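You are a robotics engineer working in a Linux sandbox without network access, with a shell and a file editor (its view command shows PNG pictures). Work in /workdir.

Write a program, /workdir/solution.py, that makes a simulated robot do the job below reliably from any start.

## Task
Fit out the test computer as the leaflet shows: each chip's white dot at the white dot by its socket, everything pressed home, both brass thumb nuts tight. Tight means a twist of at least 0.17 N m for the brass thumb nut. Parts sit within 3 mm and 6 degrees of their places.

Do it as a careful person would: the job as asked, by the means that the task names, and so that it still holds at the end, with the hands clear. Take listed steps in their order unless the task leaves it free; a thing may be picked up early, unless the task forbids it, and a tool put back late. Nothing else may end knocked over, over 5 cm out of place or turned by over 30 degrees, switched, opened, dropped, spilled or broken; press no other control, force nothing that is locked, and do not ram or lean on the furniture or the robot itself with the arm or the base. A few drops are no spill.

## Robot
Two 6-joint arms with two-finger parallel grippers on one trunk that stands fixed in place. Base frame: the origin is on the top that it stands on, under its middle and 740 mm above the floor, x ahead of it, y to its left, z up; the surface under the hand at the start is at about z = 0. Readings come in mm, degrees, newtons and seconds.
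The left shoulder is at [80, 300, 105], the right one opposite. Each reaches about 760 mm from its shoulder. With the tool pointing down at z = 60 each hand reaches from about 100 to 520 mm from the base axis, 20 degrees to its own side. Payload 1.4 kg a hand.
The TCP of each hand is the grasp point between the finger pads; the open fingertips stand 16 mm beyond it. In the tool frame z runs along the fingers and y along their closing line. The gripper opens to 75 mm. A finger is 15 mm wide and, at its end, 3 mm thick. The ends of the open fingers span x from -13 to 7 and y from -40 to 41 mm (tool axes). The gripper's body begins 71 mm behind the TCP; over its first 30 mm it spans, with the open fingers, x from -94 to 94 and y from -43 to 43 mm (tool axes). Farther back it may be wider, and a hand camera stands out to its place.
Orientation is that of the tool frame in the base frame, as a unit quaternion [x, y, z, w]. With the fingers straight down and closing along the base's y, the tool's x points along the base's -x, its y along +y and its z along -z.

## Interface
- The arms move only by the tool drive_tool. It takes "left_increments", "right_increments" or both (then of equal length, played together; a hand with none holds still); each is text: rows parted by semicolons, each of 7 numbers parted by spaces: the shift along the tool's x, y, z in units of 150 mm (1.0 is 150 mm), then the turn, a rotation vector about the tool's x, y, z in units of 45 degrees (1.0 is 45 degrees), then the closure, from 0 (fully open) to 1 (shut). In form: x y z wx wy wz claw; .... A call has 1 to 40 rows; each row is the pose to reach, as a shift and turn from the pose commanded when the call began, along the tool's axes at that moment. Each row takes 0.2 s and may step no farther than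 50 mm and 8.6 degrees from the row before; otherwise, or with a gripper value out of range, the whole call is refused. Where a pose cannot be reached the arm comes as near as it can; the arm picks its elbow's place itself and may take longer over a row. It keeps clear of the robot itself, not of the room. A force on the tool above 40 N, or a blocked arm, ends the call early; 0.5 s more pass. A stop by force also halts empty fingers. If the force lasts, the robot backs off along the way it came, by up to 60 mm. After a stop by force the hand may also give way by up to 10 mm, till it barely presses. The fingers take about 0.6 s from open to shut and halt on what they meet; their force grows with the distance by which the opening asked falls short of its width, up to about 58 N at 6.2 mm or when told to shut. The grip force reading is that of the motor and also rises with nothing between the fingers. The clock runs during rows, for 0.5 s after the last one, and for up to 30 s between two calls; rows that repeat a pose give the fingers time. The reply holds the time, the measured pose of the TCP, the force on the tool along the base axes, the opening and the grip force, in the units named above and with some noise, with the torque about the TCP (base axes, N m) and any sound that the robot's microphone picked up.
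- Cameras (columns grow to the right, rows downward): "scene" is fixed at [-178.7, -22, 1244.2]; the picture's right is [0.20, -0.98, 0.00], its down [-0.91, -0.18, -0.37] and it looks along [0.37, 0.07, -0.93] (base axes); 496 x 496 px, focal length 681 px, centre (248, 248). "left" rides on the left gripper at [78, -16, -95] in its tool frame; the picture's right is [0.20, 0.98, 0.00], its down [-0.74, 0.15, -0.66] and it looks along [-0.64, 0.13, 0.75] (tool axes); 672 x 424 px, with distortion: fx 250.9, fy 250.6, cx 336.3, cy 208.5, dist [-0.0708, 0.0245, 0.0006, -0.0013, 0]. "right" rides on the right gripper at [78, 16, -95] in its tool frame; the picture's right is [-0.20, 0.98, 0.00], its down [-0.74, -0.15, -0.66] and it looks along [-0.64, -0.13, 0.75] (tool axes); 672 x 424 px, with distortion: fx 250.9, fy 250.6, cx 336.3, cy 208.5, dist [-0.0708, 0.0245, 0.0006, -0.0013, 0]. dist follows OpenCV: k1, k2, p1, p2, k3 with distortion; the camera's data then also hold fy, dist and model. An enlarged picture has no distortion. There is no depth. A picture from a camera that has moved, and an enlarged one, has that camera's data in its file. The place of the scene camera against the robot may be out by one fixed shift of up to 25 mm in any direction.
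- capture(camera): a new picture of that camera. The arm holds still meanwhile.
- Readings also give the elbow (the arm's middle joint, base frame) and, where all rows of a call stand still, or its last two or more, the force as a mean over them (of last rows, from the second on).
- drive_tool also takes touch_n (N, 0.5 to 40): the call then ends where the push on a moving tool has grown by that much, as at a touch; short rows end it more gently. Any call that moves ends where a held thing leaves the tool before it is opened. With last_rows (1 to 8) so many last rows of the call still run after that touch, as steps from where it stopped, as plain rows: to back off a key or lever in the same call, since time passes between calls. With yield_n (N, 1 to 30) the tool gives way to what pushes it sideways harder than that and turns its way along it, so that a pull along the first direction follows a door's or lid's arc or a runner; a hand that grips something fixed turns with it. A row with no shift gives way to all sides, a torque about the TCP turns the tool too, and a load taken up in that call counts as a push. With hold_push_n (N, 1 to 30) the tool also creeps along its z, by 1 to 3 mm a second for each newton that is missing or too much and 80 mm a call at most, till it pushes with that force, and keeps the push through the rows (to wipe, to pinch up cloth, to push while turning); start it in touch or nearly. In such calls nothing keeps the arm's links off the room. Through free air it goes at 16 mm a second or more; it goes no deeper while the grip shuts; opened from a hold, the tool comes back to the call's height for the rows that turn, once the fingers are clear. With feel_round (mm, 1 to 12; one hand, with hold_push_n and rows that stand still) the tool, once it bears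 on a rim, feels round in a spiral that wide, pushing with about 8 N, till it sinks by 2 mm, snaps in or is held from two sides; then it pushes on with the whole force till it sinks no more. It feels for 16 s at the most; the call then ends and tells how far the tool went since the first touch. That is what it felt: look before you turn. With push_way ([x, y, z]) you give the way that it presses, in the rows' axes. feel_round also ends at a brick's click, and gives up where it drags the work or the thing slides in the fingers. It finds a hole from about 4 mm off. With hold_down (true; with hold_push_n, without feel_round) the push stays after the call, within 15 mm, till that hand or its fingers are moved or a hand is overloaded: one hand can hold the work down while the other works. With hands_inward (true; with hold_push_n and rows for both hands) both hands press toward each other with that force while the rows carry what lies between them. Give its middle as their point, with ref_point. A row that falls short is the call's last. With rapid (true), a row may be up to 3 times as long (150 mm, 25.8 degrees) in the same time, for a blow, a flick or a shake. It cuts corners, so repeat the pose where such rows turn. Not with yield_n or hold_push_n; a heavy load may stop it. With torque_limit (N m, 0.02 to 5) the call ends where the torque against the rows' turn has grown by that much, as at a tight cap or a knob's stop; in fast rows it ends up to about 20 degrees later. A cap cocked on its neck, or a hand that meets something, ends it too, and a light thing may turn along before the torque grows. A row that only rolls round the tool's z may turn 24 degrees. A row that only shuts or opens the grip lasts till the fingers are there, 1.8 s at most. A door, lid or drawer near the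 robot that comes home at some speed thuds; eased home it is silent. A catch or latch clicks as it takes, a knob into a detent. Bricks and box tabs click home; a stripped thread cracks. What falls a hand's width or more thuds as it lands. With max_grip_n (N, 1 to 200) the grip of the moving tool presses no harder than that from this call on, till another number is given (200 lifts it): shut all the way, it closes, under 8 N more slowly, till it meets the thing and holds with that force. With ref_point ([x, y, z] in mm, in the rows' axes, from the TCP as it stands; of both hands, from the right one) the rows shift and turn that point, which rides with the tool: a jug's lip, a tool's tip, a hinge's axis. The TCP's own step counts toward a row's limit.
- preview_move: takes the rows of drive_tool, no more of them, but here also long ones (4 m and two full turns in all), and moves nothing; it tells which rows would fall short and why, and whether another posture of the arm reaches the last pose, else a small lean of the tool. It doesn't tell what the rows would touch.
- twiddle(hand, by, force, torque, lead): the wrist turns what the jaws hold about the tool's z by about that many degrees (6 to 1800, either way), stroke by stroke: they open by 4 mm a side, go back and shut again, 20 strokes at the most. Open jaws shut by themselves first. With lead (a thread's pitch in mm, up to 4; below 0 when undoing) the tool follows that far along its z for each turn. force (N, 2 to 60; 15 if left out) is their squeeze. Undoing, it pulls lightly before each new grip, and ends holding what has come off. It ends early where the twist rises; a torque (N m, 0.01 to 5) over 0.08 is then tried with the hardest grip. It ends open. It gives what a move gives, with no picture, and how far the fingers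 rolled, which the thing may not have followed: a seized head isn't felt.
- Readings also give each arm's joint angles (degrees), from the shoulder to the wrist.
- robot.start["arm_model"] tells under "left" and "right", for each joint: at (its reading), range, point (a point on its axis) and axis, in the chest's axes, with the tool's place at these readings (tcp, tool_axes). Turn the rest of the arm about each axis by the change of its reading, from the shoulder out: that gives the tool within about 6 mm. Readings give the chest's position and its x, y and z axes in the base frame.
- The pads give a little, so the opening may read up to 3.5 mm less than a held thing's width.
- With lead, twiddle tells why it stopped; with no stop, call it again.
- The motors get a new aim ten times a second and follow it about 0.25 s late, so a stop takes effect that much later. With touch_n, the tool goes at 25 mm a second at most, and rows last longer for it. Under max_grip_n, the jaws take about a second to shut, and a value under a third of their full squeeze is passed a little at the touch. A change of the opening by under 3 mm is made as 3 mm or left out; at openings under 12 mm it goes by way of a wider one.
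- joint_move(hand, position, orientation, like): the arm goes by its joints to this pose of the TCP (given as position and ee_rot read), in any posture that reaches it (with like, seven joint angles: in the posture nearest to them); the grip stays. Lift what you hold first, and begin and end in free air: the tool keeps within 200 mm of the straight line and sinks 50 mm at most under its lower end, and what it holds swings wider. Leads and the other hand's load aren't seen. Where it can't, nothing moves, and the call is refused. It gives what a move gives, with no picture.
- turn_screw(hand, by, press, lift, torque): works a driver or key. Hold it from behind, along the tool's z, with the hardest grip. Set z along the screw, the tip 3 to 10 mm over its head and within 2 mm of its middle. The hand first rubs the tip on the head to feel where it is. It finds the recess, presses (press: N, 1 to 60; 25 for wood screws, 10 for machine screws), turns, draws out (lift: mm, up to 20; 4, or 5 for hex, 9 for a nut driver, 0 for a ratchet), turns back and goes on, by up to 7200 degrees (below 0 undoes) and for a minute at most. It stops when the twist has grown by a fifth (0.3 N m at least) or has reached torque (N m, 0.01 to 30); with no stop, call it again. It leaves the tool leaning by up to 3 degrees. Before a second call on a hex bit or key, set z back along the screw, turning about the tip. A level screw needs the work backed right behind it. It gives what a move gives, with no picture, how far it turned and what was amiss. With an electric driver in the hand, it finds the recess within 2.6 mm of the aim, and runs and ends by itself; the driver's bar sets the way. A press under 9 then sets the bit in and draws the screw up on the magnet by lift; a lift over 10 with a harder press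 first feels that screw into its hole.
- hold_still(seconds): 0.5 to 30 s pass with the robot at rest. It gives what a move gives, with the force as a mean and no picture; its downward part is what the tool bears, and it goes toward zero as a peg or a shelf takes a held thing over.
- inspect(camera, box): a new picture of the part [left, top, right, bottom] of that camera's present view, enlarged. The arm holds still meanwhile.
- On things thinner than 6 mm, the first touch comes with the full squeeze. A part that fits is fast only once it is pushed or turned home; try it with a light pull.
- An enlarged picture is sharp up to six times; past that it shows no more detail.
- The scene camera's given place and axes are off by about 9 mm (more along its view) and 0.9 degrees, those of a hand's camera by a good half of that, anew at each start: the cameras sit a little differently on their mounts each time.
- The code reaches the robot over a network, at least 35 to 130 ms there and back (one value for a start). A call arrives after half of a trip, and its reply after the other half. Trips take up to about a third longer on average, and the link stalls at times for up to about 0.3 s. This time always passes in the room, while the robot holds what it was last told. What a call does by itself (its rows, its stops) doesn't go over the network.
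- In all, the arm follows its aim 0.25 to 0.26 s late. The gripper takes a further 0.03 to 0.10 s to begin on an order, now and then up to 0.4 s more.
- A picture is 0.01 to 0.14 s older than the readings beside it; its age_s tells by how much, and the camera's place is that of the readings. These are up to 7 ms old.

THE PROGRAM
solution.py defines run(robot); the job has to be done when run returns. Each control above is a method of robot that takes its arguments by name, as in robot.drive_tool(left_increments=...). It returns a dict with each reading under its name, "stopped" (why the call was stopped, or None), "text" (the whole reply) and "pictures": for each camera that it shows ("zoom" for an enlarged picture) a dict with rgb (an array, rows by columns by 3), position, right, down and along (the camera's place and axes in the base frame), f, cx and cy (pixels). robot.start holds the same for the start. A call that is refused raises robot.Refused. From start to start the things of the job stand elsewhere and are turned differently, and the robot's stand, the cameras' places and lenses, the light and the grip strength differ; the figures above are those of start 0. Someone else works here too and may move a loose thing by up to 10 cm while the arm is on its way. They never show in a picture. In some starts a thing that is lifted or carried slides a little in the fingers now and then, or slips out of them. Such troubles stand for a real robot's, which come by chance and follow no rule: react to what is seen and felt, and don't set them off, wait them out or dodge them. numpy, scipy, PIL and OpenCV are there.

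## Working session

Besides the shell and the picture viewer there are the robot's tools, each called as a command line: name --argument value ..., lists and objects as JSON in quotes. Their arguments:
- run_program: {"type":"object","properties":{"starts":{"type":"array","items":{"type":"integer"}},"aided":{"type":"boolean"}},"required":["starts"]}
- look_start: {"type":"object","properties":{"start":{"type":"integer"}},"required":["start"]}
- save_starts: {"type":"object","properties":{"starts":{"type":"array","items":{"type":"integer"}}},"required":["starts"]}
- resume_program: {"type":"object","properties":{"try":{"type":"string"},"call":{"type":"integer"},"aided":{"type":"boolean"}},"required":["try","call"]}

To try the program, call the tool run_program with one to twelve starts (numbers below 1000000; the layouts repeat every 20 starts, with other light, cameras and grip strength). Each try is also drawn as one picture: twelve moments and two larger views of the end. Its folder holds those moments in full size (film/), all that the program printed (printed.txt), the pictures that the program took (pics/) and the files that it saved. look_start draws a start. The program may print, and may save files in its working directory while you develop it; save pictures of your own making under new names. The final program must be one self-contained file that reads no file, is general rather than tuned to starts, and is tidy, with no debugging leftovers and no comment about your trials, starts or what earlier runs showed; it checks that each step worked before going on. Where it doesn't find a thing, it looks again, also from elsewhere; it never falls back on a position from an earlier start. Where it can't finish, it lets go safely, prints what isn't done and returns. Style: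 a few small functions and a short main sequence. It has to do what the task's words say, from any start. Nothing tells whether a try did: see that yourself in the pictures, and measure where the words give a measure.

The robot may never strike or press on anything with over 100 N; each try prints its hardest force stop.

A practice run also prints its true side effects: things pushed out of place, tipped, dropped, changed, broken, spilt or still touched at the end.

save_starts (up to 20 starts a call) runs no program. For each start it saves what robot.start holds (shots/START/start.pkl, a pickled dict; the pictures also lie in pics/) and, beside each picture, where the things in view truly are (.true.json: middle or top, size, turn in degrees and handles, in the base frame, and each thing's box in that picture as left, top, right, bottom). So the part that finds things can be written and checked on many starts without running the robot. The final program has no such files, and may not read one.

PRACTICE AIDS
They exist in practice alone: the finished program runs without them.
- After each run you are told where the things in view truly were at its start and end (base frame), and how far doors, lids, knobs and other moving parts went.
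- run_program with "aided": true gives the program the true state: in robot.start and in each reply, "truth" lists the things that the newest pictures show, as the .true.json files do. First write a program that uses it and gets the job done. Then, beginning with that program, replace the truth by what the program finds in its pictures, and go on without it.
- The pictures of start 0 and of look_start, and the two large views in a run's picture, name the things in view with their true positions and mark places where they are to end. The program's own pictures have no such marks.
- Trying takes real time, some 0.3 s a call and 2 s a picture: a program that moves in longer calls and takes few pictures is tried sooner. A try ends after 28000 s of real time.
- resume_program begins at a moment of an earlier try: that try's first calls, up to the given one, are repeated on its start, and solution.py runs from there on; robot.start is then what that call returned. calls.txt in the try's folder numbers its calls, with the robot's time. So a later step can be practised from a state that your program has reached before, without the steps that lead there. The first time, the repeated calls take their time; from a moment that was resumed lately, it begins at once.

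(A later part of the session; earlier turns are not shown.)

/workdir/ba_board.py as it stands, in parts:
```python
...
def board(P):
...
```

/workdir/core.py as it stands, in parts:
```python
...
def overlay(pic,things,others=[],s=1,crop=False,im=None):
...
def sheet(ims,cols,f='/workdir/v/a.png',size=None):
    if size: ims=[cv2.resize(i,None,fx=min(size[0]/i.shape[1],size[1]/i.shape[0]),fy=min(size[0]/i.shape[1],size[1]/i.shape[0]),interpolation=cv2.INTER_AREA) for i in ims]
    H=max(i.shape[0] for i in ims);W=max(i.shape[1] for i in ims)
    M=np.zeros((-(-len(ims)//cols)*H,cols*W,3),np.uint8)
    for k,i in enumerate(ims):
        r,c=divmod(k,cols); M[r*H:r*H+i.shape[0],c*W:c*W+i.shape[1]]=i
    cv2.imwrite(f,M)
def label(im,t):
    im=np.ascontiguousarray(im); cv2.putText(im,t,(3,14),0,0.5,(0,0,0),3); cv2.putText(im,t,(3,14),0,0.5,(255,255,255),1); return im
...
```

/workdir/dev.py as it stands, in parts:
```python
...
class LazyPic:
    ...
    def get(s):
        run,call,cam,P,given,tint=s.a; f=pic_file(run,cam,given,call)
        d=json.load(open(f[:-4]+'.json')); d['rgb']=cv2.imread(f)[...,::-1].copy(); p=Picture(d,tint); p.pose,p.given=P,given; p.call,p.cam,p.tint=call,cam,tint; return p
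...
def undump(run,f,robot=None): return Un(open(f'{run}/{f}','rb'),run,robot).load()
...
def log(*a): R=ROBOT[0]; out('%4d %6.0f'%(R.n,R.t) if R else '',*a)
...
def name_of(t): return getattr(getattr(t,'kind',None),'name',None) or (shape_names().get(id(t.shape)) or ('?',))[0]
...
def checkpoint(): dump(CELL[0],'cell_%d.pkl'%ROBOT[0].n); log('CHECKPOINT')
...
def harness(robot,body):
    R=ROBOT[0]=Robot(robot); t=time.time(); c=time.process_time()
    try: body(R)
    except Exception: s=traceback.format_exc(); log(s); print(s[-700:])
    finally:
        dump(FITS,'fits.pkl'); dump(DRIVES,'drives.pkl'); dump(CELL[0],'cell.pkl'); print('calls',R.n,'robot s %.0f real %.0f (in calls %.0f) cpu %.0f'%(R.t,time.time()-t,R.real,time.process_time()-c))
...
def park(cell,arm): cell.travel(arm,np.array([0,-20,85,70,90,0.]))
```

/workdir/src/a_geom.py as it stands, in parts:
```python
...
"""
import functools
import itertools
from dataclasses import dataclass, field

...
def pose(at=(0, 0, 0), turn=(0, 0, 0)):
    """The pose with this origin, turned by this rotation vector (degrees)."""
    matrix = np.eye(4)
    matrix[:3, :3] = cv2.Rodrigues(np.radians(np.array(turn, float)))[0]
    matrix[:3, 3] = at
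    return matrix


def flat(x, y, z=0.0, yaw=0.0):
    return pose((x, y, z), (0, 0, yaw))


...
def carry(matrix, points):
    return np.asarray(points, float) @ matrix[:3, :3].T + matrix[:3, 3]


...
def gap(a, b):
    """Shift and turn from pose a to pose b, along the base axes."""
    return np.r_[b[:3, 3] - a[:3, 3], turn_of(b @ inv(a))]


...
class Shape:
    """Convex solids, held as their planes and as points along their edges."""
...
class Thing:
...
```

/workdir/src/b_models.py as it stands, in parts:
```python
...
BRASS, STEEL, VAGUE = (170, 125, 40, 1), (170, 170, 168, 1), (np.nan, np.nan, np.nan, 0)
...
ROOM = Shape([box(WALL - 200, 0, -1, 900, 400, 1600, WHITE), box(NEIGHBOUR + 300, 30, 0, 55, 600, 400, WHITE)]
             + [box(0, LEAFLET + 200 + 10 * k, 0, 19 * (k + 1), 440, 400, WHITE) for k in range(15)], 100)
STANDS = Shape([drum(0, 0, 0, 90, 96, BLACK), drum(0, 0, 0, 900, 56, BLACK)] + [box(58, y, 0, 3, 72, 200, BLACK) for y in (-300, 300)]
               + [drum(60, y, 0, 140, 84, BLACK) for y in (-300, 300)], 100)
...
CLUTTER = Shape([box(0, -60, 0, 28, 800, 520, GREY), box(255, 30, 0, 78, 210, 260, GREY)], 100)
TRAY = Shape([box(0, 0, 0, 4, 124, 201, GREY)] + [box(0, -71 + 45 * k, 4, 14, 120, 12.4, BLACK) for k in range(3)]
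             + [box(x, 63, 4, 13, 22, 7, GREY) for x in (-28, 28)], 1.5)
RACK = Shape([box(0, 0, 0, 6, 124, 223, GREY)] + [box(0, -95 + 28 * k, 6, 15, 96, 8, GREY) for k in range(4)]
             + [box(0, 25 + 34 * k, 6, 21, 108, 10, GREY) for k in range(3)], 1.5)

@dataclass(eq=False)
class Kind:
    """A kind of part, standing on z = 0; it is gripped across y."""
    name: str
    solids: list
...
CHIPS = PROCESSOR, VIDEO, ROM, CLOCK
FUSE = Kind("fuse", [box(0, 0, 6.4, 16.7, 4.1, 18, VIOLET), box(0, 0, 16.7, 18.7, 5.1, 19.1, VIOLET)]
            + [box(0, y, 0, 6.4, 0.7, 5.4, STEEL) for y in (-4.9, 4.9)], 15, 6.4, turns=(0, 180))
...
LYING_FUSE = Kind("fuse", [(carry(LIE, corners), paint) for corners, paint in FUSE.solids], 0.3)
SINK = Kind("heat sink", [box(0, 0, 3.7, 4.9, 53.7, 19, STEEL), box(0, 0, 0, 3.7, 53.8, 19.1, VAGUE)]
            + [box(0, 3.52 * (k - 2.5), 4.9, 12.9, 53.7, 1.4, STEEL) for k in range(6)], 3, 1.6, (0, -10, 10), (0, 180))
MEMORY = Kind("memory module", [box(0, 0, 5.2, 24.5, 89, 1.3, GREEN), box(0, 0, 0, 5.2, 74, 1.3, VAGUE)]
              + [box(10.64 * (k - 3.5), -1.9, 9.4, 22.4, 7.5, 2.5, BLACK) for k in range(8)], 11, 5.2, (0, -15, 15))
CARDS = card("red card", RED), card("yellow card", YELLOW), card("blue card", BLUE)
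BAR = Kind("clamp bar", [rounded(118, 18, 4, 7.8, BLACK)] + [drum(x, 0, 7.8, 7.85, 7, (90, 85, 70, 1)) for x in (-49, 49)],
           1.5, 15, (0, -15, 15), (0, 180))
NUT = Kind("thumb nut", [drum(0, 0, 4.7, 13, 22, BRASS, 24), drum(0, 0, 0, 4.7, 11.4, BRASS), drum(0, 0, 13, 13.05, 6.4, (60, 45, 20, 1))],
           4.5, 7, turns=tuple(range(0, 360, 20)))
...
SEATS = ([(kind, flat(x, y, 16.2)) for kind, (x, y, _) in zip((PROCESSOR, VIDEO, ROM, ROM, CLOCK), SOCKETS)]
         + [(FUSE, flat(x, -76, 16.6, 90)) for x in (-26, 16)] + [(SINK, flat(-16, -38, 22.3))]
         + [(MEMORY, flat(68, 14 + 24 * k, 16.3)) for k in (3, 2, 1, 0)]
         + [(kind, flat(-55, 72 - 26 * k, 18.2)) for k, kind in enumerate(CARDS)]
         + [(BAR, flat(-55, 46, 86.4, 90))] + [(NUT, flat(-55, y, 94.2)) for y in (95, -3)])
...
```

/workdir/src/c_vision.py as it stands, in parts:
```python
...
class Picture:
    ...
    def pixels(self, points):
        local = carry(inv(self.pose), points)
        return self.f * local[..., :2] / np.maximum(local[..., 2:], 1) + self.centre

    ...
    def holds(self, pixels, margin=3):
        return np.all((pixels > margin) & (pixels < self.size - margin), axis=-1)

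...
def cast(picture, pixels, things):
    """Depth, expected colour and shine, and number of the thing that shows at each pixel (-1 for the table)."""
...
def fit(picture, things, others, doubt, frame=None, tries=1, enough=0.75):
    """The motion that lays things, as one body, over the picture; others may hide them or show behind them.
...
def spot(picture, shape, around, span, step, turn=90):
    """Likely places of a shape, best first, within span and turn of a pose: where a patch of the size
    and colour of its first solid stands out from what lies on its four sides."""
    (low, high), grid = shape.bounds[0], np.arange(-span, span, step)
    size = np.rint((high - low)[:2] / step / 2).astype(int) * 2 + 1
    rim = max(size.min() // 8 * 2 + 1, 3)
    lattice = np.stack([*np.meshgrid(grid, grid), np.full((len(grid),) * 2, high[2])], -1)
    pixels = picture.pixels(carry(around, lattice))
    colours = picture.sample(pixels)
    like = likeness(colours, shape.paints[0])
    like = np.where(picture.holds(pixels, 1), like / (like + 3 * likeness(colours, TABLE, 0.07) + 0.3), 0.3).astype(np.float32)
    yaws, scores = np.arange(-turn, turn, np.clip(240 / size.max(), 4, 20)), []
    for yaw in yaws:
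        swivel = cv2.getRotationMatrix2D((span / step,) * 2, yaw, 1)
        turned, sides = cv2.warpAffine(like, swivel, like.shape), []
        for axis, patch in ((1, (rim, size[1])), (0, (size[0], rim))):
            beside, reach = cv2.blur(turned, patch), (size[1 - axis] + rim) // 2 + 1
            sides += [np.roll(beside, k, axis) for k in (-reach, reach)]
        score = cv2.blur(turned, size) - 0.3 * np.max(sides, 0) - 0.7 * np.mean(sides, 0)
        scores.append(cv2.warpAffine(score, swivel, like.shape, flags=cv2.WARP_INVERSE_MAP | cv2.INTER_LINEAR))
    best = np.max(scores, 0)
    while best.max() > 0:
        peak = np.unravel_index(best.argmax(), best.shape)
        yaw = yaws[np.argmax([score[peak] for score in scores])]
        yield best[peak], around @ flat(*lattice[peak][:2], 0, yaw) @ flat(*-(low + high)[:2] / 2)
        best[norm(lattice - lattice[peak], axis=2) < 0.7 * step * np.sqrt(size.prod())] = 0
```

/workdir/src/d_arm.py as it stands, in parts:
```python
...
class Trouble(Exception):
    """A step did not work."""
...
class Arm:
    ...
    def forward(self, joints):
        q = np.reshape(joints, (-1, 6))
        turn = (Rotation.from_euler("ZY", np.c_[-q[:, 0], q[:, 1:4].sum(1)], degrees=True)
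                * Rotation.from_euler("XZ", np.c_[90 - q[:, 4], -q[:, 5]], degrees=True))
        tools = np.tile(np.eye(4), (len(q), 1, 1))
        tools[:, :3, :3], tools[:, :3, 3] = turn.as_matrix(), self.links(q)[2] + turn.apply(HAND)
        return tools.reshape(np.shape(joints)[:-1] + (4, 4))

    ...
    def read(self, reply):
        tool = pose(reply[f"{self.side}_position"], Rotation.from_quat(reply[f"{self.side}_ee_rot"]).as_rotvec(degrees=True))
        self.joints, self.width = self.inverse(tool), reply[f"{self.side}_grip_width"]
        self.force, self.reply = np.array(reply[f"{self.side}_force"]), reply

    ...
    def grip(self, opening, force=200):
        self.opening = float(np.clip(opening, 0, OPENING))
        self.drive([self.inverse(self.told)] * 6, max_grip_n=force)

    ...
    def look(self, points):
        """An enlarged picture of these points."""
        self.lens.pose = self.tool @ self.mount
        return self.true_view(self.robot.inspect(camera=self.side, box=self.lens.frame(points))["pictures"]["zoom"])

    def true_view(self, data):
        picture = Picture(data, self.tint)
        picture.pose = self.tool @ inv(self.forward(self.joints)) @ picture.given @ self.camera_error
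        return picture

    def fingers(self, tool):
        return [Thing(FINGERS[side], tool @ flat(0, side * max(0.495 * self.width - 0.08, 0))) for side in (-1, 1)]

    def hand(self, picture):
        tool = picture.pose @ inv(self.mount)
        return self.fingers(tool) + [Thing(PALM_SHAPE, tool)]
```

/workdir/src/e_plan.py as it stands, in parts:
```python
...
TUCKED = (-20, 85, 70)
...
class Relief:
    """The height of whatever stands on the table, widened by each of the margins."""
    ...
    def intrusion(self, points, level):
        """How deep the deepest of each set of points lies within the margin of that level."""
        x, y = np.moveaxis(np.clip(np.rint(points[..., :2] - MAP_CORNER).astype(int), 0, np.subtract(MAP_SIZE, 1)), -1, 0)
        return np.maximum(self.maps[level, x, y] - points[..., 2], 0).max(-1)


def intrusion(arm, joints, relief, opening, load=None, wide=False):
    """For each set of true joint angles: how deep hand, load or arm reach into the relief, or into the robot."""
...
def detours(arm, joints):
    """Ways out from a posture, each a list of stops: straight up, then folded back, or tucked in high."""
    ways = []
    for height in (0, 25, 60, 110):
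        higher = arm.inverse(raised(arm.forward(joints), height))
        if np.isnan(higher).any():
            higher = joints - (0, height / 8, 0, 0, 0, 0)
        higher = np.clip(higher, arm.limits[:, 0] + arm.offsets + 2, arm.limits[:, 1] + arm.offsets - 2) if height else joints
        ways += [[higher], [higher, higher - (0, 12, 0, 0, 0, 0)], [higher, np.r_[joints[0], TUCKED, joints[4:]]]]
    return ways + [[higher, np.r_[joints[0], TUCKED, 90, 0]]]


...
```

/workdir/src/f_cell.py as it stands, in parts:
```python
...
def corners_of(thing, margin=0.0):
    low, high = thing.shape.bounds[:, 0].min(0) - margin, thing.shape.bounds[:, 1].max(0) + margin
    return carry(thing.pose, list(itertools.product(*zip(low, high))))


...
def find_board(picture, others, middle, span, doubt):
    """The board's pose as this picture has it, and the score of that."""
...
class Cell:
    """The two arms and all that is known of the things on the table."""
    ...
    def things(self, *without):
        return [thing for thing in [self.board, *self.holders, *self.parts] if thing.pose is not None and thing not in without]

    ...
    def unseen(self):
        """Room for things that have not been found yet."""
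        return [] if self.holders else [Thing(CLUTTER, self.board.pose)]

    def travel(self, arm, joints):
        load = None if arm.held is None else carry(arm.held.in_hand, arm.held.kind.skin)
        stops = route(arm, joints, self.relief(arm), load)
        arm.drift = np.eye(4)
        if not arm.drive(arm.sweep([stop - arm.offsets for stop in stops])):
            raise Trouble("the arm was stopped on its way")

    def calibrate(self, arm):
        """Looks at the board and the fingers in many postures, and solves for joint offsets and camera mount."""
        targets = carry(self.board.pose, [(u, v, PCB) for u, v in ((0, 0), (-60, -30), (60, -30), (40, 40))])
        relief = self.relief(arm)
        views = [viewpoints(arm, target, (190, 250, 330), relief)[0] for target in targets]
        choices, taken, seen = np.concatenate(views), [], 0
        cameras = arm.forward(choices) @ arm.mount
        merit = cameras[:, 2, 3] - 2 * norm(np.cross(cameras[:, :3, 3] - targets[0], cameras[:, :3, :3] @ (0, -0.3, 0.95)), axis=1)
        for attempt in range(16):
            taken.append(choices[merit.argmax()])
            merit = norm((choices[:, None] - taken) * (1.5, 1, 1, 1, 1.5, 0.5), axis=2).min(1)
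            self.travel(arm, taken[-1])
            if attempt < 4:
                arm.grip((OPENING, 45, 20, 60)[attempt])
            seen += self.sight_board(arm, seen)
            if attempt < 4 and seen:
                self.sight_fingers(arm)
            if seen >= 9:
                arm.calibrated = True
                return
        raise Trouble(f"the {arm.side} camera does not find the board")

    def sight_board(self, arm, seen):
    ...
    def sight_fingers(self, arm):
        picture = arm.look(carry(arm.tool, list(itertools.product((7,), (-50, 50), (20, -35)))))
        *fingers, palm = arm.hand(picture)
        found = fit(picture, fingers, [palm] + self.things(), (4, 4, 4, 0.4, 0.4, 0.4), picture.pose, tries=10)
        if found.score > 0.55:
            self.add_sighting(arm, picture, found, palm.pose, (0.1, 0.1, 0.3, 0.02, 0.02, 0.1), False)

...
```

View /workdir/v/a.png

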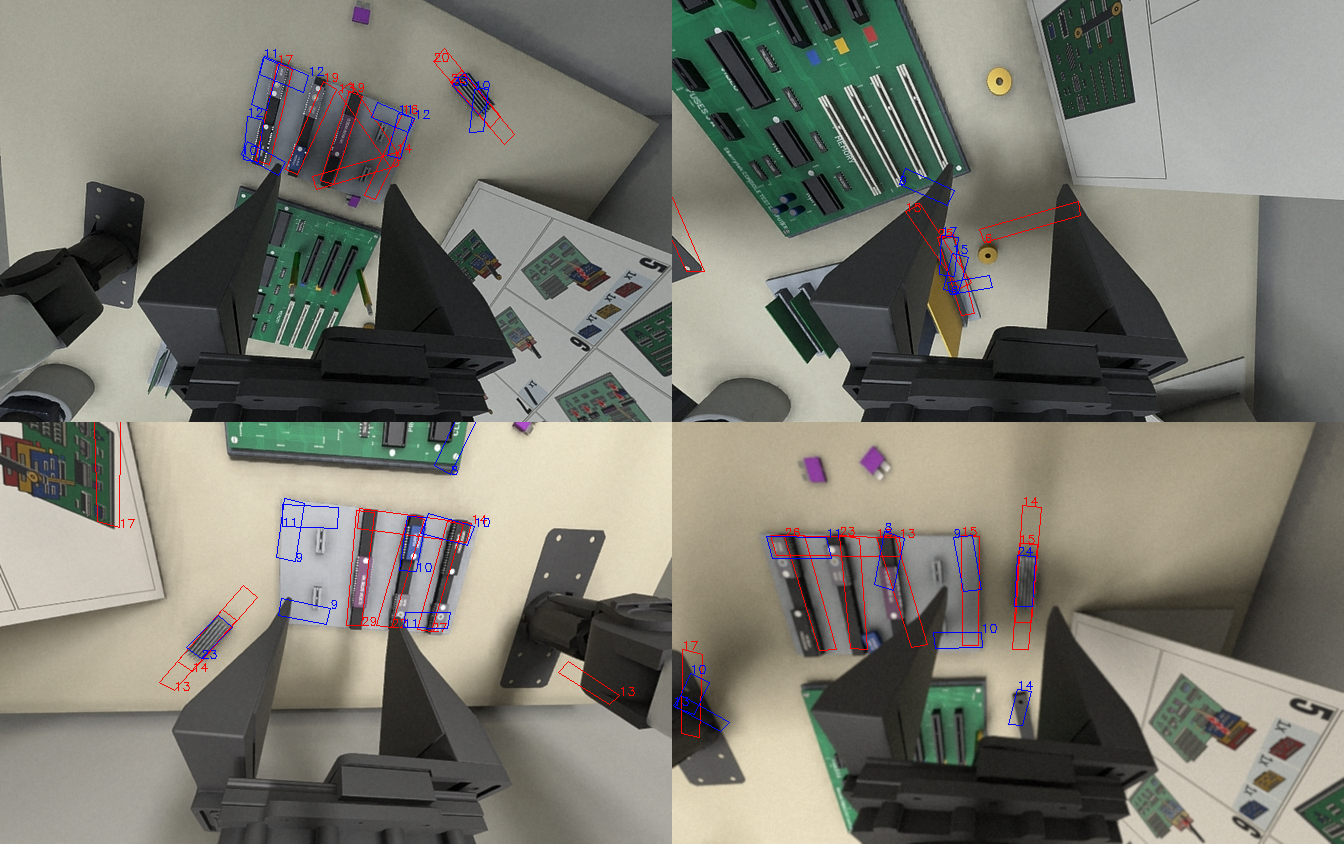

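```bash
cd /workdir; python - <<'E'
s=open('src/c_vision.py').read()
s=s.replace("np.full((len(grid),) * 2, high[2])], -1)","np.full((len(grid),) * 2, min(high[2] + 5, shape.bounds[..., 2].max()))], -1)")
open('src/c_vision.py','w').write(s)

s=open('src/e_plan.py').read()
s=s.replace('''    return ways + [[higher, np.r_[joints[0], TUCKED, 90, 0]]]
''','''    aside = [[higher, higher + (swing, 0, 0, 0, 0, 0), np.r_[joints[0] + swing, TUCKED, joints[4:]]] for swing in (-25, 25)]
    return ways + aside + [[higher, np.r_[joints[0], TUCKED, 90, 0]]]
''').replace("each a list of stops: straight up, then folded back, or tucked in high.","each a list of stops: straight up, then folded back, swung aside or tucked in high.")
open('src/e_plan.py','w').write(s)

s=open('src/b_models.py').read()
s=s.replace('''

@dataclass(eq=False)
class Part:''','''
# Where parts may stand in the holders.
STRIPS = [flat(x, -71 + 45 * k, 11.5, turn) for k in range(3) for x in (-36, -12, 12, 36) for turn in (0, 180)]
MEMORY_SLOTS = [pose((0, -95 + 28 * k, 7.5), (2, 0, 0)) for k in range(4)]
CARD_SLOTS = [pose((0, 25 + 34 * k, 7.5), (1.5, 0, 0)) for k in range(3)]


@dataclass(eq=False)
class Part:''')
open('src/b_models.py','w').write(s)

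s=open('src/f_cell.py').read()
s=s.replace("return [] if self.holders else [Thing(CLUTTER, self.board.pose)]","return [] if len(self.holders) == 2 else [Thing(CLUTTER, self.board.pose)]")
s=s.replace('''    def travel(self, arm, joints):
''','''    def travel(self, arm, joints):
        if np.isnan(joints).any():
            raise Trouble("a place is out of reach")
''')
s=s.replace('''            self.travel(arm, taken[-1])
            if attempt < 4:
                arm.grip((OPENING, 45, 20, 60)[attempt])
            seen += self.sight_board(arm, seen)
            if attempt < 4 and seen:
                self.sight_fingers(arm)
''','''            if not self.try_travel(arm, taken[-1]):
                continue
            if seen < 4:
                arm.grip((OPENING, 45, 20, 60)[seen])
            if self.sight_board(arm, seen):
                seen += 1
                if seen <= 4:
                    self.sight_fingers(arm)
''').replace("for attempt in range(16):","for _ in range(20):")
s=s.replace('''    def calibrate(self, arm):''','''    def try_travel(self, arm, joints):
        with contextlib.suppress(Trouble):
            self.travel(arm, joints)
            return True
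        return False

    def calibrate(self, arm):''')
open('src/f_cell.py','w').write(s)
s=open('src/a_geom.py').read()
s=s.replace("import functools\n","import contextlib\nimport functools\n").replace("from dataclasses import dataclass, field","from collections import Counter\nfrom dataclasses import dataclass")
open('src/a_geom.py','w').write(s)
E
git mv 2>/dev/null; mv src/g_handle.py src/h_handle.py
cat > src/g_survey.py <<'E'


# ---------------------------------------------------------------- finding things

AREA = np.array([(u, v, 0) for u in range(-385, 386, 35) for v in range(-370, 191, 35)])
LOOKOUTS = np.array([(swing, *bend, pitch, yaw, roll) for swing, bend, pitch, yaw, roll in itertools.product(
    range(-140, 141, 20), ((-20, 85), (-15, 120), (0, 90), (15, 90), (25, 60), (35, 60)), (35, 60, 83), (70, 90, 110), (-100, -50, 0, 50, 100))])


def missing(cell):
    """The holders and kinds of parts that are yet to be found."""
    known = Counter(FUSE if part.kind is LYING_FUSE else part.kind for part in cell.parts)
    wanted = Counter(kind for kind, _ in SEATS) - known
    return [shape for shape in (TRAY, RACK) if all(holder.shape is not shape for holder in cell.holders)] + list(wanted.elements())


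def in_view(arm, cameras, points):
    """For each camera pose and point, from 0 to 1: how well the point shows past the fingers."""
    offsets = points - cameras[:, None, :3, 3]
    x, y, z = np.moveaxis(offsets @ cameras[:, :3, :3], -1, 0)
    distance, (wide, high) = norm(offsets, axis=2), arm.lens.centre / arm.lens.f * 0.9
    shown = (abs(x) < wide * z) & (abs(y) < high * z) & ((y < -0.15 * z) | (abs(x) > 0.8 * z))
    return shown * np.clip((520 - distance) / 120, 0, 1) * np.clip(-offsets[..., 2] / distance / 0.2 - 2.8, 0, 1)


def rested(cell, kind, place, eye):
    """The pose, shifted along the line of sight till the part rests on what is there."""
    ray = place[:3, 3] - eye
    shifts = np.outer(np.arange(-25, 15, 0.25), ray / -ray[2])
    sunk = Relief(cell.things()).intrusion(carry(place, kind.skin) + shifts[:, None], 0)
    return pose(shifts[np.argmax(np.r_[sunk[1:], 1] > 0.3)]) @ place


def find_holder(cell, arm, shape, place):
    picture = arm.look(corners_of(Thing(shape, place), 30))
    stock = [(MEMORY, slot) for slot in MEMORY_SLOTS] + list(zip(CARDS, CARD_SLOTS)) if shape is RACK else []
    others = arm.hand(picture) + cell.things()
    found = fit(picture, [Thing(shape, place)] + [Thing(Shape([(kind.shape.corners[0], VAGUE)], 100), place @ slot) for kind, slot in stock], others,
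                (6, 6, 0.5, 0.3, 0.3, 4), tries=14, enough=0.7)
    if found.score > 0.5 and found.count > 150:
        cell.holders.append(Thing(shape, found.motion @ place))
        return True
    return False


def find_stock(cell, arm, holder):
    """Looks for the missing parts in the places that this holder has for them."""
    if holder.shape is TRAY:
        places, play = [(kind, strip) for kind in CHIPS for strip in STRIPS], (5, 0.5, 0.1, 0.2, 0.2, 1)
    else:
        places, play = [(MEMORY, slot) for slot in MEMORY_SLOTS] + list(itertools.product(CARDS, CARD_SLOTS)), (0.5, 0.3, 0.1, 1, 0.1, 0.3)
    guesses = [Part(kind, holder.pose @ place, holder) for kind, place in places if kind in missing(cell)]
    if not guesses:
        return
    picture = arm.look(corners_of(holder, 10))
    others = arm.hand(picture) + cell.things()
    holder.pose = fit(picture, [holder], others, (2, 2, 0.5, 0.3, 0.3, 1), tries=4).motion @ holder.pose
    fits = [(fit(picture, [part], others, play), part) for part in guesses]
    for found, part in sorted(fits, key=lambda pair: -pair[0].score):
        part.pose = found.motion @ part.pose
        if found.score > 0.4 and found.count > 40 and part.kind in missing(cell) and not any(overlap(part, other) for other in cell.parts):
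            log("STOCK", part.kind.name, found.score, gap(np.eye(4), inv(holder.pose) @ part.pose))
            cell.parts.append(part)


def overlap(part, other):
    points, bounds = carry(inv(other.pose) @ part.pose, part.kind.skin), other.shape.bounds
    return np.all((points > bounds[:, 0].min(0) - 0.5) & (points < bounds[:, 1].max(0) + 0.5), axis=1).mean() > 0.1


def find_loose(cell, arm, kind, place):
    picture = arm.look(corners_of(Thing(kind.shape, place), 15))
    others, eye, (low, high) = arm.hand(picture) + cell.things(), picture.pose[:3, 3], kind.shape.bounds[0]
    middle = flat(*(low + high)[:2] / 2)
    _, place = next(spot(picture, kind.shape, place @ middle, 0.6 * max(high - low) + 15, 0.7), (0, place))
    turns = (0, 90, 180, 270) if kind is LYING_FUSE else (0, 180) if kind in CHIPS else (0,)
    guesses = [rested(cell, kind, place @ middle @ flat(0, 0, 0, turn) @ inv(middle), eye) for turn in turns]
    tilt = 12 if max(guess[2, 3] for guess in guesses) > 1 else 0.3
    fits = [(fit(picture, [Thing(kind.shape, guess)], others, (2, 2, tilt / 4, tilt, tilt, 6), guess @ middle, 10, 0.85), guess) for guess in guesses]
    found, guess = max(fits, key=lambda pair: pair[0].score)
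    part = Part(kind, rested(cell, kind, found.motion @ guess, eye))
    if found.score > 0.5 and found.count > 25 and not any(overlap(part, other) for other in cell.parts):
        log("LOOSE", kind.name, found.score, gap(np.eye(4), part.pose))
        cell.parts.append(part)
        return True
    return False


def candidates(cell, arm, picture, shape, turn):
    """Likely places on the table that no known thing accounts for."""
    known = arm.hand(picture) + cell.things() + [Thing(ROOM, cell.board.pose), Thing(STANDS, np.eye(4))]
    for score, place in itertools.islice(spot(picture, shape, cell.board.pose @ flat(0, -90), 480, 2, turn), 30):
        middle = carry(place, shape.bounds[0].mean(0))
        near = norm(carry(cell.board.pose, AREA) - middle, axis=1).min() < 35 and norm(middle - picture.pose[:3, 3]) < 520
        seen = cast(picture, picture.pixels(middle[None]), known)[2][0]
        if score > 0.15 and near and (seen < 0 or (score > 0.35 and seen > 2)):
            log("candidate", score, middle, seen)
            yield place


def search(cell, arm):
    """Looks for all that is missing in the present view."""
    picture = arm.true_view(arm.robot.inspect(camera=arm.side, box=[0, 0, *map(int, arm.lens.size)])["pictures"]["zoom"])
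    for shape in (TRAY, RACK):
        if shape in missing(cell):
            any(find_holder(cell, arm, shape, place) for place in itertools.islice(candidates(cell, arm, picture, shape, 45), 2))
    for holder in cell.holders:
        if in_view(arm, picture.pose[None], corners_of(holder)[::2]).mean() > 0.4:
            find_stock(cell, arm, holder)
    for kind in (BAR, SINK, NUT, FUSE, *CHIPS):
        if kind in missing(cell) and (kind not in CHIPS or TRAY not in missing(cell)):
            loose = LYING_FUSE if kind is FUSE else kind
            for place in itertools.islice(candidates(cell, arm, picture, loose.shape, 90), 3):
                if find_loose(cell, arm, loose, place) and kind not in missing(cell):
                    break


def survey(cell, arm, enough, around):
    """Looks over the table from one place after another, first around this point, till enough() holds."""
    points, relief = carry(cell.board.pose, AREA), cell.relief(arm)
    cameras = arm.forward(LOOKOUTS) @ arm.mount
    views, need, fresh = in_view(arm, cameras, points), 0.1 + np.exp(-(norm(points - around, axis=1) / 250) ** 2), np.ones(len(cameras))
    for _ in range(16):
        if enough():
            return
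        best = next(k for k in np.argsort(-(views @ need) * fresh) if intrusion(arm, LOOKOUTS[[k]], relief, OPENING, wide=True)[0] == 0)
        fresh *= 1 - np.exp(-(norm(cameras[:, :3, 3] - cameras[best, :3, 3], axis=1) / 40) ** 2)
        if cell.try_travel(arm, LOOKOUTS[best]):
            log("LOOKOUT", LOOKOUTS[best])
            search(cell, arm)
            need *= 1 - 0.75 * views[best]
E
cat > solution.py <<'E'
import sys; sys.path.insert(0,'/workdir')
from dev import *
def body(robot):
    cell=Cell(robot); cell.board.pose=find_board(cell.scene,[],(300,100),450,(10,10,.3,.1,.1,4))[1]
    left,right=cell.arms
    park(cell,right); cell.calibrate(left); checkpoint()
    survey(cell,left,lambda: not missing(cell),cell.board.pose[:3,3])
    checkpoint(); print([getattr(k,'name',None) or name_of(Thing(k,None)) for k in missing(cell)])
    park(cell,left)
def run(robot): harness(robot,body)
E
python -c "import dev"
```

```text
(no output)
```

run_program --starts '[0,1,12,16]' --aided true

```text
start 0: the program ran to its end; ended at 210 s after 121 calls; force stops 0; side effects: none; picture: runs/038_start0/film.png
truly, at the start (base frame, mm): card clamp bar middle [471.0, 128.0, 4.0], turned -160.0 degrees; processor chip middle [260.0, 240.0, 16.0], turned -68.0 degrees; video chip middle [328.0, 312.0, 16.0], turned 112.0 degrees; test rom chip middle [232.0, 308.0, 16.0], turned 112.0 degrees; test rom chip middle [276.0, 319.0, 16.0], turned -68.0 degrees; clock chip middle [338.0, 227.0, 9.0], turned 161.0 degrees; heat sink middle [466.0, 234.0, 6.0], turned -108.0 degrees; blade fuse middle [135.0, 266.0, 3.0], turned -176.0 degrees; blade fuse middle [367.0, 178.0, 3.0], turned -164.0 degrees; memory module middle [184.0, -258.0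, 20.0], turned -79.0 degrees; memory module middle [211.0, -252.0, 20.0], turned -79.0 degrees; memory module middle [239.0, -247.0, 20.0], turned -79.0 degrees; memory module middle [266.0, -242.0, 20.0], turned -79.0 degrees; blue plug-in card middle [335.0, -229.0, 41.0], turned -79.0 degrees; yellow plug-in card middle [368.0, -222.0, 41.0], turned -79.0 degrees; red plug-in card middle [301.0, -235.0, 41.0], turned -79.0 degrees
truly, at the end (base frame, mm): card clamp bar middle [471.0, 128.0, 4.0], turned -160.0 degrees; processor chip middle [260.0, 240.0, 16.0], turned -68.0 degrees; video chip middle [328.0, 312.0, 16.0], turned 112.0 degrees; test rom chip middle [232.0, 308.0, 16.0], turned 112.0 degrees; test rom chip middle [276.0, 319.0, 16.0], turned -68.0 degrees; clock chip middle [338.0, 227.0, 9.0], turned 161.0 degrees; heat sink middle [466.0, 234.0, 6.0], turned -108.0 degrees; blade fuse middle [135.0, 266.0, 3.0], turned -176.0 degrees; blade fuse middle [367.0, 178.0, 3.0], turned -164.0 degrees; memory module middle [184.0, -258.0, 20.0], turned -79.0 degrees; memory module middle [211.0, -252.0, 20.0], turned -79.0 degrees; memory module middle [239.0, -247.0, 20.0], turned -79.0 degrees; memory module middle [266.0, -242.0, 20.0], turned -79.0 degrees; blue plug-in card middle [335.0, -229.0, 41.0], turned -79.0 degrees; yellow plug-in card middle [368.0, -222.0, 41.0], turned -79.0 degrees; red plug-in card middle [301.0, -235.0, 41.0], turned -79.0 degrees
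['RACK', 'ROM', 'memory module', 'memory module', 'memory module', 'memory module', 'red card', 'yellow card', 'blue card']
calls 121 robot s 210 real 205 (in calls 111) cpu 85

start 1: the program ran to its end; ended at 170 s after 77 calls; force stops 0; side effects: none; picture: runs/038_start1/film.png
truly, at the start (base frame, mm): card clamp bar middle [478.0, 422.0, 4.0], turned 16.0 degrees; processor chip middle [226.0, 520.0, 16.0], turned -89.0 degrees; video chip middle [315.0, 562.0, 16.0], turned 91.0 degrees; test rom chip middle [225.0, 594.0, 16.0], turned 91.0 degrees; test rom chip middle [270.0, 588.0, 16.0], turned -89.0 degrees; clock chip middle [271.0, 520.0, 18.0], turned -89.0 degrees; heat sink middle [453.0, 664.0, 6.0], turned -21.0 degrees; blade fuse middle [290.0, 693.0, 3.0], turned 10.0 degrees; blade fuse middle [359.0, 486.0, 6.0], turned 92.0 degrees; memory module middle [157.0, 103.0, 20.0], turned -97.0 degrees; memory module middle [185.0, 100.0, 20.0], turned -97.0 degrees; memory module middle [212.0, 97.0, 20.0], turned -97.0 degrees; memory module middle [240.0, 94.0, 20.0], turned -97.0 degrees; blue plug-in card middle [309.0, 86.0, 41.0], turned -97.0 degrees; yellow plug-in card middle [343.0, 82.0, 41.0], turned -97.0 degrees; red plug-in card middle [276.0, 90.0, 41.0], turned -97.0 degrees
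truly, at the end (base frame, mm): card clamp bar middle [478.0, 422.0, 4.0], turned 16.0 degrees; processor chip middle [226.0, 520.0, 16.0], turned -89.0 degrees; video chip middle [315.0, 562.0, 16.0], turned 91.0 degrees; test rom chip middle [225.0, 594.0, 16.0], turned 91.0 degrees; test rom chip middle [270.0, 588.0, 16.0], turned -89.0 degrees; clock chip middle [271.0, 520.0, 18.0], turned -89.0 degrees; heat sink middle [453.0, 664.0, 6.0], turned -21.0 degrees; blade fuse middle [290.0, 693.0, 3.0], turned 10.0 degrees; blade fuse middle [359.0, 486.0, 6.0], turned 92.0 degrees; memory module middle [157.0, 103.0, 20.0], turned -97.0 degrees; memory module middle [185.0, 100.0, 20.0], turned -97.0 degrees; memory module middle [212.0, 97.0, 20.0], turned -97.0 degrees; memory module middle [240.0, 94.0, 20.0], turned -97.0 degrees; blue plug-in card middle [309.0, 86.0, 41.0], turned -97.0 degrees; yellow plug-in card middle [343.0, 82.0, 41.0], turned -97.0 degrees; red plug-in card middle [276.0, 90.0, 41.0], turned -97.0 degrees
[]
calls 77 robot s 170 real 126 (in calls 85) cpu 32

start 12: the program ran to its end; ended at 144 s after 75 calls; force stops 0; side effects: none; picture: runs/038_start12/film.png
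truly, at the start (base frame, mm): card clamp bar middle [469.0, 103.0, 4.0], turned 22.0 degrees; processor chip middle [257.0, 223.0, 16.0], turned -89.0 degrees; video chip middle [346.0, 266.0, 16.0], turned 91.0 degrees; test rom chip middle [255.0, 297.0, 16.0], turned 91.0 degrees; test rom chip middle [300.0, 291.0, 16.0], turned -89.0 degrees; clock chip middle [302.0, 223.0, 18.0], turned -89.0 degrees; heat sink middle [365.0, 380.0, 6.0], turned -166.0 degrees; blade fuse middle [395.0, 259.0, 9.0], turned 137.0 degrees; blade fuse middle [296.0, 362.0, 3.0], turned 15.0 degrees; memory module middle [228.0, -255.0, 20.0], turned -83.0 degrees; memory module middle [256.0, -251.0, 20.0], turned -83.0 degrees; memory module middle [284.0, -248.0, 20.0], turned -83.0 degrees; memory module middle [311.0, -245.0, 20.0], turned -83.0 degrees; blue plug-in card middle [381.0, -236.0, 41.0], turned -83.0 degrees; yellow plug-in card middle [414.0, -232.0, 41.0], turned -83.0 degrees; red plug-in card middle [347.0, -240.0, 41.0], turned -83.0 degrees
truly, at the end (base frame, mm): card clamp bar middle [469.0, 103.0, 4.0], turned 22.0 degrees; processor chip middle [257.0, 223.0, 16.0], turned -89.0 degrees; video chip middle [346.0, 266.0, 16.0], turned 91.0 degrees; test rom chip middle [255.0, 297.0, 16.0], turned 91.0 degrees; test rom chip middle [300.0, 291.0, 16.0], turned -89.0 degrees; clock chip middle [302.0, 223.0, 18.0], turned -89.0 degrees; heat sink middle [365.0, 380.0, 6.0], turned -166.0 degrees; blade fuse middle [395.0, 259.0, 9.0], turned 137.0 degrees; blade fuse middle [296.0, 362.0, 3.0], turned 15.0 degrees; memory module middle [228.0, -255.0, 20.0], turned -83.0 degrees; memory module middle [256.0, -251.0, 20.0], turned -83.0 degrees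; memory module middle [284.0, -248.0, 20.0], turned -83.0 degrees; memory module middle [311.0, -245.0, 20.0], turned -83.0 degrees; blue plug-in card middle [381.0, -236.0, 41.0], turned -83.0 degrees; yellow plug-in card middle [414.0, -232.0, 41.0], turned -83.0 degrees; red plug-in card middle [347.0, -240.0, 41.0], turned -83.0 degrees
[]
calls 75 robot s 144 real 131 (in calls 76) cpu 44

start 16: the program ran to its end; ended at 102 s after 55 calls; force stops 0; side effects: none; picture: runs/038_start16/film.png
truly, at the start (base frame, mm): card clamp bar middle [477.0, 44.0, 4.0], turned 1.0 degrees; processor chip middle [233.0, 204.0, 16.0], turned -86.0 degrees; video chip middle [320.0, 251.0, 16.0], turned 94.0 degrees; test rom chip middle [228.0, 278.0, 16.0], turned 94.0 degrees; test rom chip middle [273.0, 274.0, 16.0], turned -86.0 degrees; clock chip middle [278.0, 206.0, 18.0], turned -86.0 degrees; heat sink middle [384.0, 363.0, 6.0], turned -144.0 degrees; blade fuse middle [482.0, -5.0, 11.0], turned 159.0 degrees; blade fuse middle [447.0, 106.0, 3.0], turned 5.0 degrees; memory module middle [166.0, -205.0, 20.0], turned -85.0 degrees; memory module middle [194.0, -202.0, 20.0], turned -85.0 degrees; memory module middle [222.0, -200.0, 20.0], turned -85.0 degrees; memory module middle [250.0, -197.0, 20.0], turned -85.0 degrees; blue plug-in card middle [319.0, -191.0, 41.0], turned -85.0 degrees; yellow plug-in card middle [353.0, -187.0, 41.0], turned -85.0 degrees; red plug-in card middle [285.0, -194.0, 41.0], turned -85.0 degrees
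truly, at the end (base frame, mm): card clamp bar middle [477.0, 44.0, 4.0], turned 1.0 degrees; processor chip middle [233.0, 204.0, 16.0], turned -86.0 degrees; video chip middle [320.0, 251.0, 16.0], turned 94.0 degrees; test rom chip middle [228.0, 278.0, 16.0], turned 94.0 degrees; test rom chip middle [273.0, 274.0, 16.0], turned -86.0 degrees; clock chip middle [278.0, 206.0, 18.0], turned -86.0 degrees; heat sink middle [384.0, 363.0, 6.0], turned -144.0 degrees; blade fuse middle [482.0, -5.0, 11.0], turned 159.0 degrees; blade fuse middle [447.0, 106.0, 3.0], turned 5.0 degrees; memory module middle [166.0, -205.0, 20.0], turned -85.0 degrees; memory module middle [194.0, -202.0, 20.0], turned -85.0 degrees; memory module middle [222.0, -200.0, 20.0], turned -85.0 degrees; memory module middle [250.0, -197.0, 20.0], turned -85.0 degrees; blue plug-in card middle [319.0, -191.0, 41.0], turned -85.0 degrees; yellow plug-in card middle [353.0, -187.0, 41.0], turned -85.0 degrees; red plug-in card middle [285.0, -194.0, 41.0], turned -85.0 degrees
[]
calls 55 robot s 102 real 95 (in calls 57) cpu 29
```

```bash
cd /workdir; for s in 0 1 12 16; do echo == $s; grep -E "STOCK|LOOSE|LOOKOUT|find_holder" runs/038_start$s/log.txt | sed -E 's/([0-9]\.[0-9]{2})[0-9]+/\1/g; s/ +/ /g' | cut -c1-110 | grep -v LOOKOUT; done
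```

```text
== 0
 30 60 fit#15 find_holder TRAY 0.56 n=844 [ 8.1 -2.9 0. 0.1 -0. -0.3] 1.5s
 32 60 LOOSE clamp bar 0.53 [304.92 282.4 -0.24 0. 0.04 -68.19]
 36 60 LOOSE fuse 0.57 [144.31 271.33 -0.26 -0.05 -0.12 -87.56]
 38 60 LOOSE processor 0.71 [303.85 263.69 10.31 3.44 12.86 109.3 ]
 49 81 LOOSE thumb nut 0.75 [454.57 -84.61 -0.25 -0.02 0.11 176.71]
 50 81 LOOSE thumb nut 0.71 [ 455.27 -126.26 -0.25 0. 0.09 -103.08]
 51 81 LOOSE fuse 0.83 [375. 183.73 -0.02 -0.13 -0.06 -74.38]
 59 99 LOOSE video chip 0.63 [342.95 314.38 -0.25 -0.04 -0.02 111.83]
 62 99 LOOSE clock chip 0.79 [338.99 220.49 4.98 -0.17 -24.15 159.71]
 65 110 LOOSE heat sink 0.93 [ 475.06 233.2 -0.25 0.12 -0.11 -108.32]
 82 145 fit#129 find_holder RACK 0.26 n=152 [-2.7 6.9 0. 0. -0. -4. ] 0.7s
 108 189 fit#179 find_holder RACK 0.27 n=267 [-7.2 9. -0. -0. 0. 1.4] 0.9s
 114 198 STOCK ROM 0.43 [ -7.89 -26.57 11.62 0.1 0.06 178.98]
== 1
 31 70 fit#17 find_holder TRAY 0.40 n=572 [ 1.8 -4.8 0.1 0.1 0.1 1.9] 1.7s
 32 70 fit#18 find_holder TRAY 0.64 n=245 [-5.7 3.3 0.2 0. 0.1 2.2] 0.7s
 33 70 fit#19 find_holder RACK 0.96 n=612 [-1.8 -6.5 -0.5 -0.1 -0.3 -1.3] 0.2s
 34 70 LOOSE clamp bar 0.97 [470.15 427.81 -0.24 0.05 -0.05 -73.82]
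 35 70 LOOSE heat sink 0.89 [443.06 670.07 0. 0.51 -0.08 -20.43]
 36 70 LOOSE fuse 0.77 [ 359.2 491.75 2.44 -5.09 13.35 -174.76]
 37 70 LOOSE processor 0.64 [441.52 664.74 13.06 1.72 -1.69 -21.55]
 40 81 LOOSE fuse 0.71 [354.03 487.98 9.4 -6.48 -17.51 175.62]
 45 81 LOOSE clock chip 0.91 [259.41 521.83 14.11 -0.31 -0.09 -88.81]
 48 98 LOOSE thumb nut 0.76 [392.73 112.54 -0.24 -0.21 0.04 160.35]
 49 98 LOOSE thumb nut 0.58 [465.54 275.7 -0.24 -0.02 0.01 103.47]
 55 114 STOCK ROM 0.95 [ -40.14 -71.64 11.59 -0.09 -0.24 -179.76]
 55 114 STOCK ROM 0.94 [-33.39 -26.29 11.44 -0.16 0.06 0.62]
 55 114 STOCK video chip 0.92 [ -7.65 19.02 11.26 0.11 0.25 179.59]
 65 140 STOCK red card 0.95 [ 0.52 25.11 7.51 0.27 0.01 0.25]
 65 140 STOCK yellow card 0.94 [ 0.8 92.93 7.51 0.04 -0.04 0.28]
 65 140 STOCK memory module 0.85 [ 1.58 -66.27 7.52 0.88 0.01 0.01]
 65 140 STOCK memory module 0.78 [ 1.39 -94.45 7.52 0.56 0.01 -0.08]
 65 140 STOCK blue card 0.73 [ 0.67 59. 7.51 0.18 -0.02 0.29]
 65 140 STOCK memory module 0.46 [ 1.36 -39.05 7.51 2.15 0.01 0.02]
 76 166 STOCK memory module 0.83 [ -0.95 -11.47 6.71 0.62 0.43 0.03]
== 12
 32 73 fit#17 find_holder TRAY 0.50 n=461 [16.7 -0.4 -0. 0. -0. -0.2] 1.6s
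 33 73 fit#18 find_holder RACK 0.98 n=429 [17.8 -2.7 0.4 0. 0. 3.8] 0.1s
 40 81 LOOSE clamp bar 0.50 [268.43 231.06 -0.26 -0.03 0.03 -89.08]
 41 81 LOOSE thumb nut 0.62 [ 539.11 -209.07 -0.24 -0.02 0.05 169.75]
 42 81 LOOSE thumb nut 0.66 [ 486.57 -106.65 -0.25 0.06 -0.08 171.81]
 45 88 STOCK memory module 0.91 [ 0.43 -94.57 7.27 3.6 -0.08 -0.29]
 45 88 STOCK memory module 0.91 [ 0.55 -66.51 7.31 3.38 -0.08 -0.21]
 45 88 STOCK memory module 0.86 [ 0.69 -38.49 7.35 3.28 -0.09 -0.16]
 48 92 fit#40 find_holder TRAY 0.68 n=380 [-3.1 2. 0.2 0. 0. 2.3] 2.0s
 49 92 STOCK ROM 0.97 [-40.86 -71.5 11.55 0.12 0.04 179.98]
 49 92 STOCK clock chip 0.96 [ 34.35 -26.43 11.47 -0.02 0.05 -0.23]
 49 92 STOCK ROM 0.94 [-33.72 -26.5 11.53 -0.02 0.07 0.08]
 49 92 STOCK video chip 0.93 [ -7.69 18.6 11.47 0.01 -0.04 -179.94]
 49 92 STOCK processor 0.92 [ 33.4 -71.27 11.48 -0.02 0.06 0.18]
 52 92 LOOSE fuse 0.66 [310.66 358.49 -0. 0.04 0.03 104.91]
 53 92 LOOSE fuse 0.86 [ 414.04 269.84 4.48 1.8 -0.11 -133.08]
 59 112 STOCK blue card 0.79 [ 1.51 62.92 7.61 2.92 0.08 0.11]
 59 112 STOCK red card 0.79 [ 1.59 28.88 7.58 3.16 0.07 0.12]
 59 112 STOCK yellow card 0.79 [ 1. 96.96 7.63 2.92 0.05 -0.02]
 67 125 STOCK memory module 0.92 [ 0.61 -12.08 7.52 -0.43 -0.08 -0.2 ]
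 74 138 LOOSE heat sink 0.91 [ 377.14 385.41 -0.25 -0.04 0.08 -166.43]
== 16
 31 63 fit#15 find_holder TRAY 0.67 n=405 [ 0.9 -0.2 0.1 0. -0.1 0.4] 1.4s
 32 63 LOOSE clamp bar 0.75 [490.94 52.16 -0.25 0.07 -0.02 -89.26]
 33 63 LOOSE thumb nut 0.80 [489.16 -35.43 -0.24 -0.2 -0.11 105.15]
 35 63 LOOSE fuse 0.54 [460.69 115.88 -0. -0.07 0.08 -84.79]
 36 63 LOOSE processor 0.54 [485.75 83.71 7.86 3.88 -9.92 -91.01]
 39 63 LOOSE video chip 0.51 [452.74 98.57 42.38 2.68 9.73 2.43]
 42 80 fit#34 find_holder RACK 0.99 n=372 [ 8.9 -2.3 -0.1 -0.1 0.1 2. ] 0.2s
 43 80 STOCK memory module 0.96 [ 0.26 -38.9 7.51 2.11 0.09 -0.04]
 43 80 STOCK red card 0.93 [-0.68 25.01 7.52 1.35 0.04 0.06]
 43 80 STOCK blue card 0.88 [-0.65 58.93 7.53 1.42 0.04 0.14]
 43 80 STOCK yellow card 0.79 [-0.6 92.85 7.54 1.48 0.04 0.17]
 43 80 STOCK memory module 0.59 [ 0.14 -11.04 7.51 1.84 0.08 0.04]
 44 80 LOOSE heat sink 0.91 [ 397.12 362.89 0. -0.47 0.1 -144.24]
 45 80 LOOSE thumb nut 0.72 [ 477.43 -123.81 -0.24 0.1 -0.02 -159.26]
 47 80 LOOSE clock chip 0.82 [291.19 206.57 14.5 -2.22 0.04 -86.74]
 50 90 STOCK ROM 0.93 [-33.6 -25.95 11.12 -0.22 0.02 0.4 ]
 50 90 STOCK ROM 0.43 [ 25.7 -70.63 11.3 -0.23 0.01 0.8 ]
 51 90 LOOSE fuse 0.71 [455.94 112.06 5.24 5.74 2.43 92.77]
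 54 98 STOCK memory module 0.92 [ 0.33 -68.82 7.65 -1.51 -0.1 -0.82]
 54 98 STOCK memory module 0.53 [ 1.34 -97.69 7.75 1.89 -0.08 -0.46]
```

```bash
cd /workdir; python -c "
from dev import *
ims=[]
for s,idx in ((0,(15,129)),(1,(17,18)),(12,(17,40)),(16,(15,))):
    run=f'runs/038_start{s}';F=undump(run,'fits.pkl')
    for i in idx:
        d=F[i];p=d['pic'].get(); ims.append(label(overlay(p,[Thing(t.shape,d['motion']@t.pose) for t in d['things']],d['others']),f'{s} #{i} {d[\"score\"]:.2f}'))
sheet(ims,3)
"
```

```text
(no output)
```

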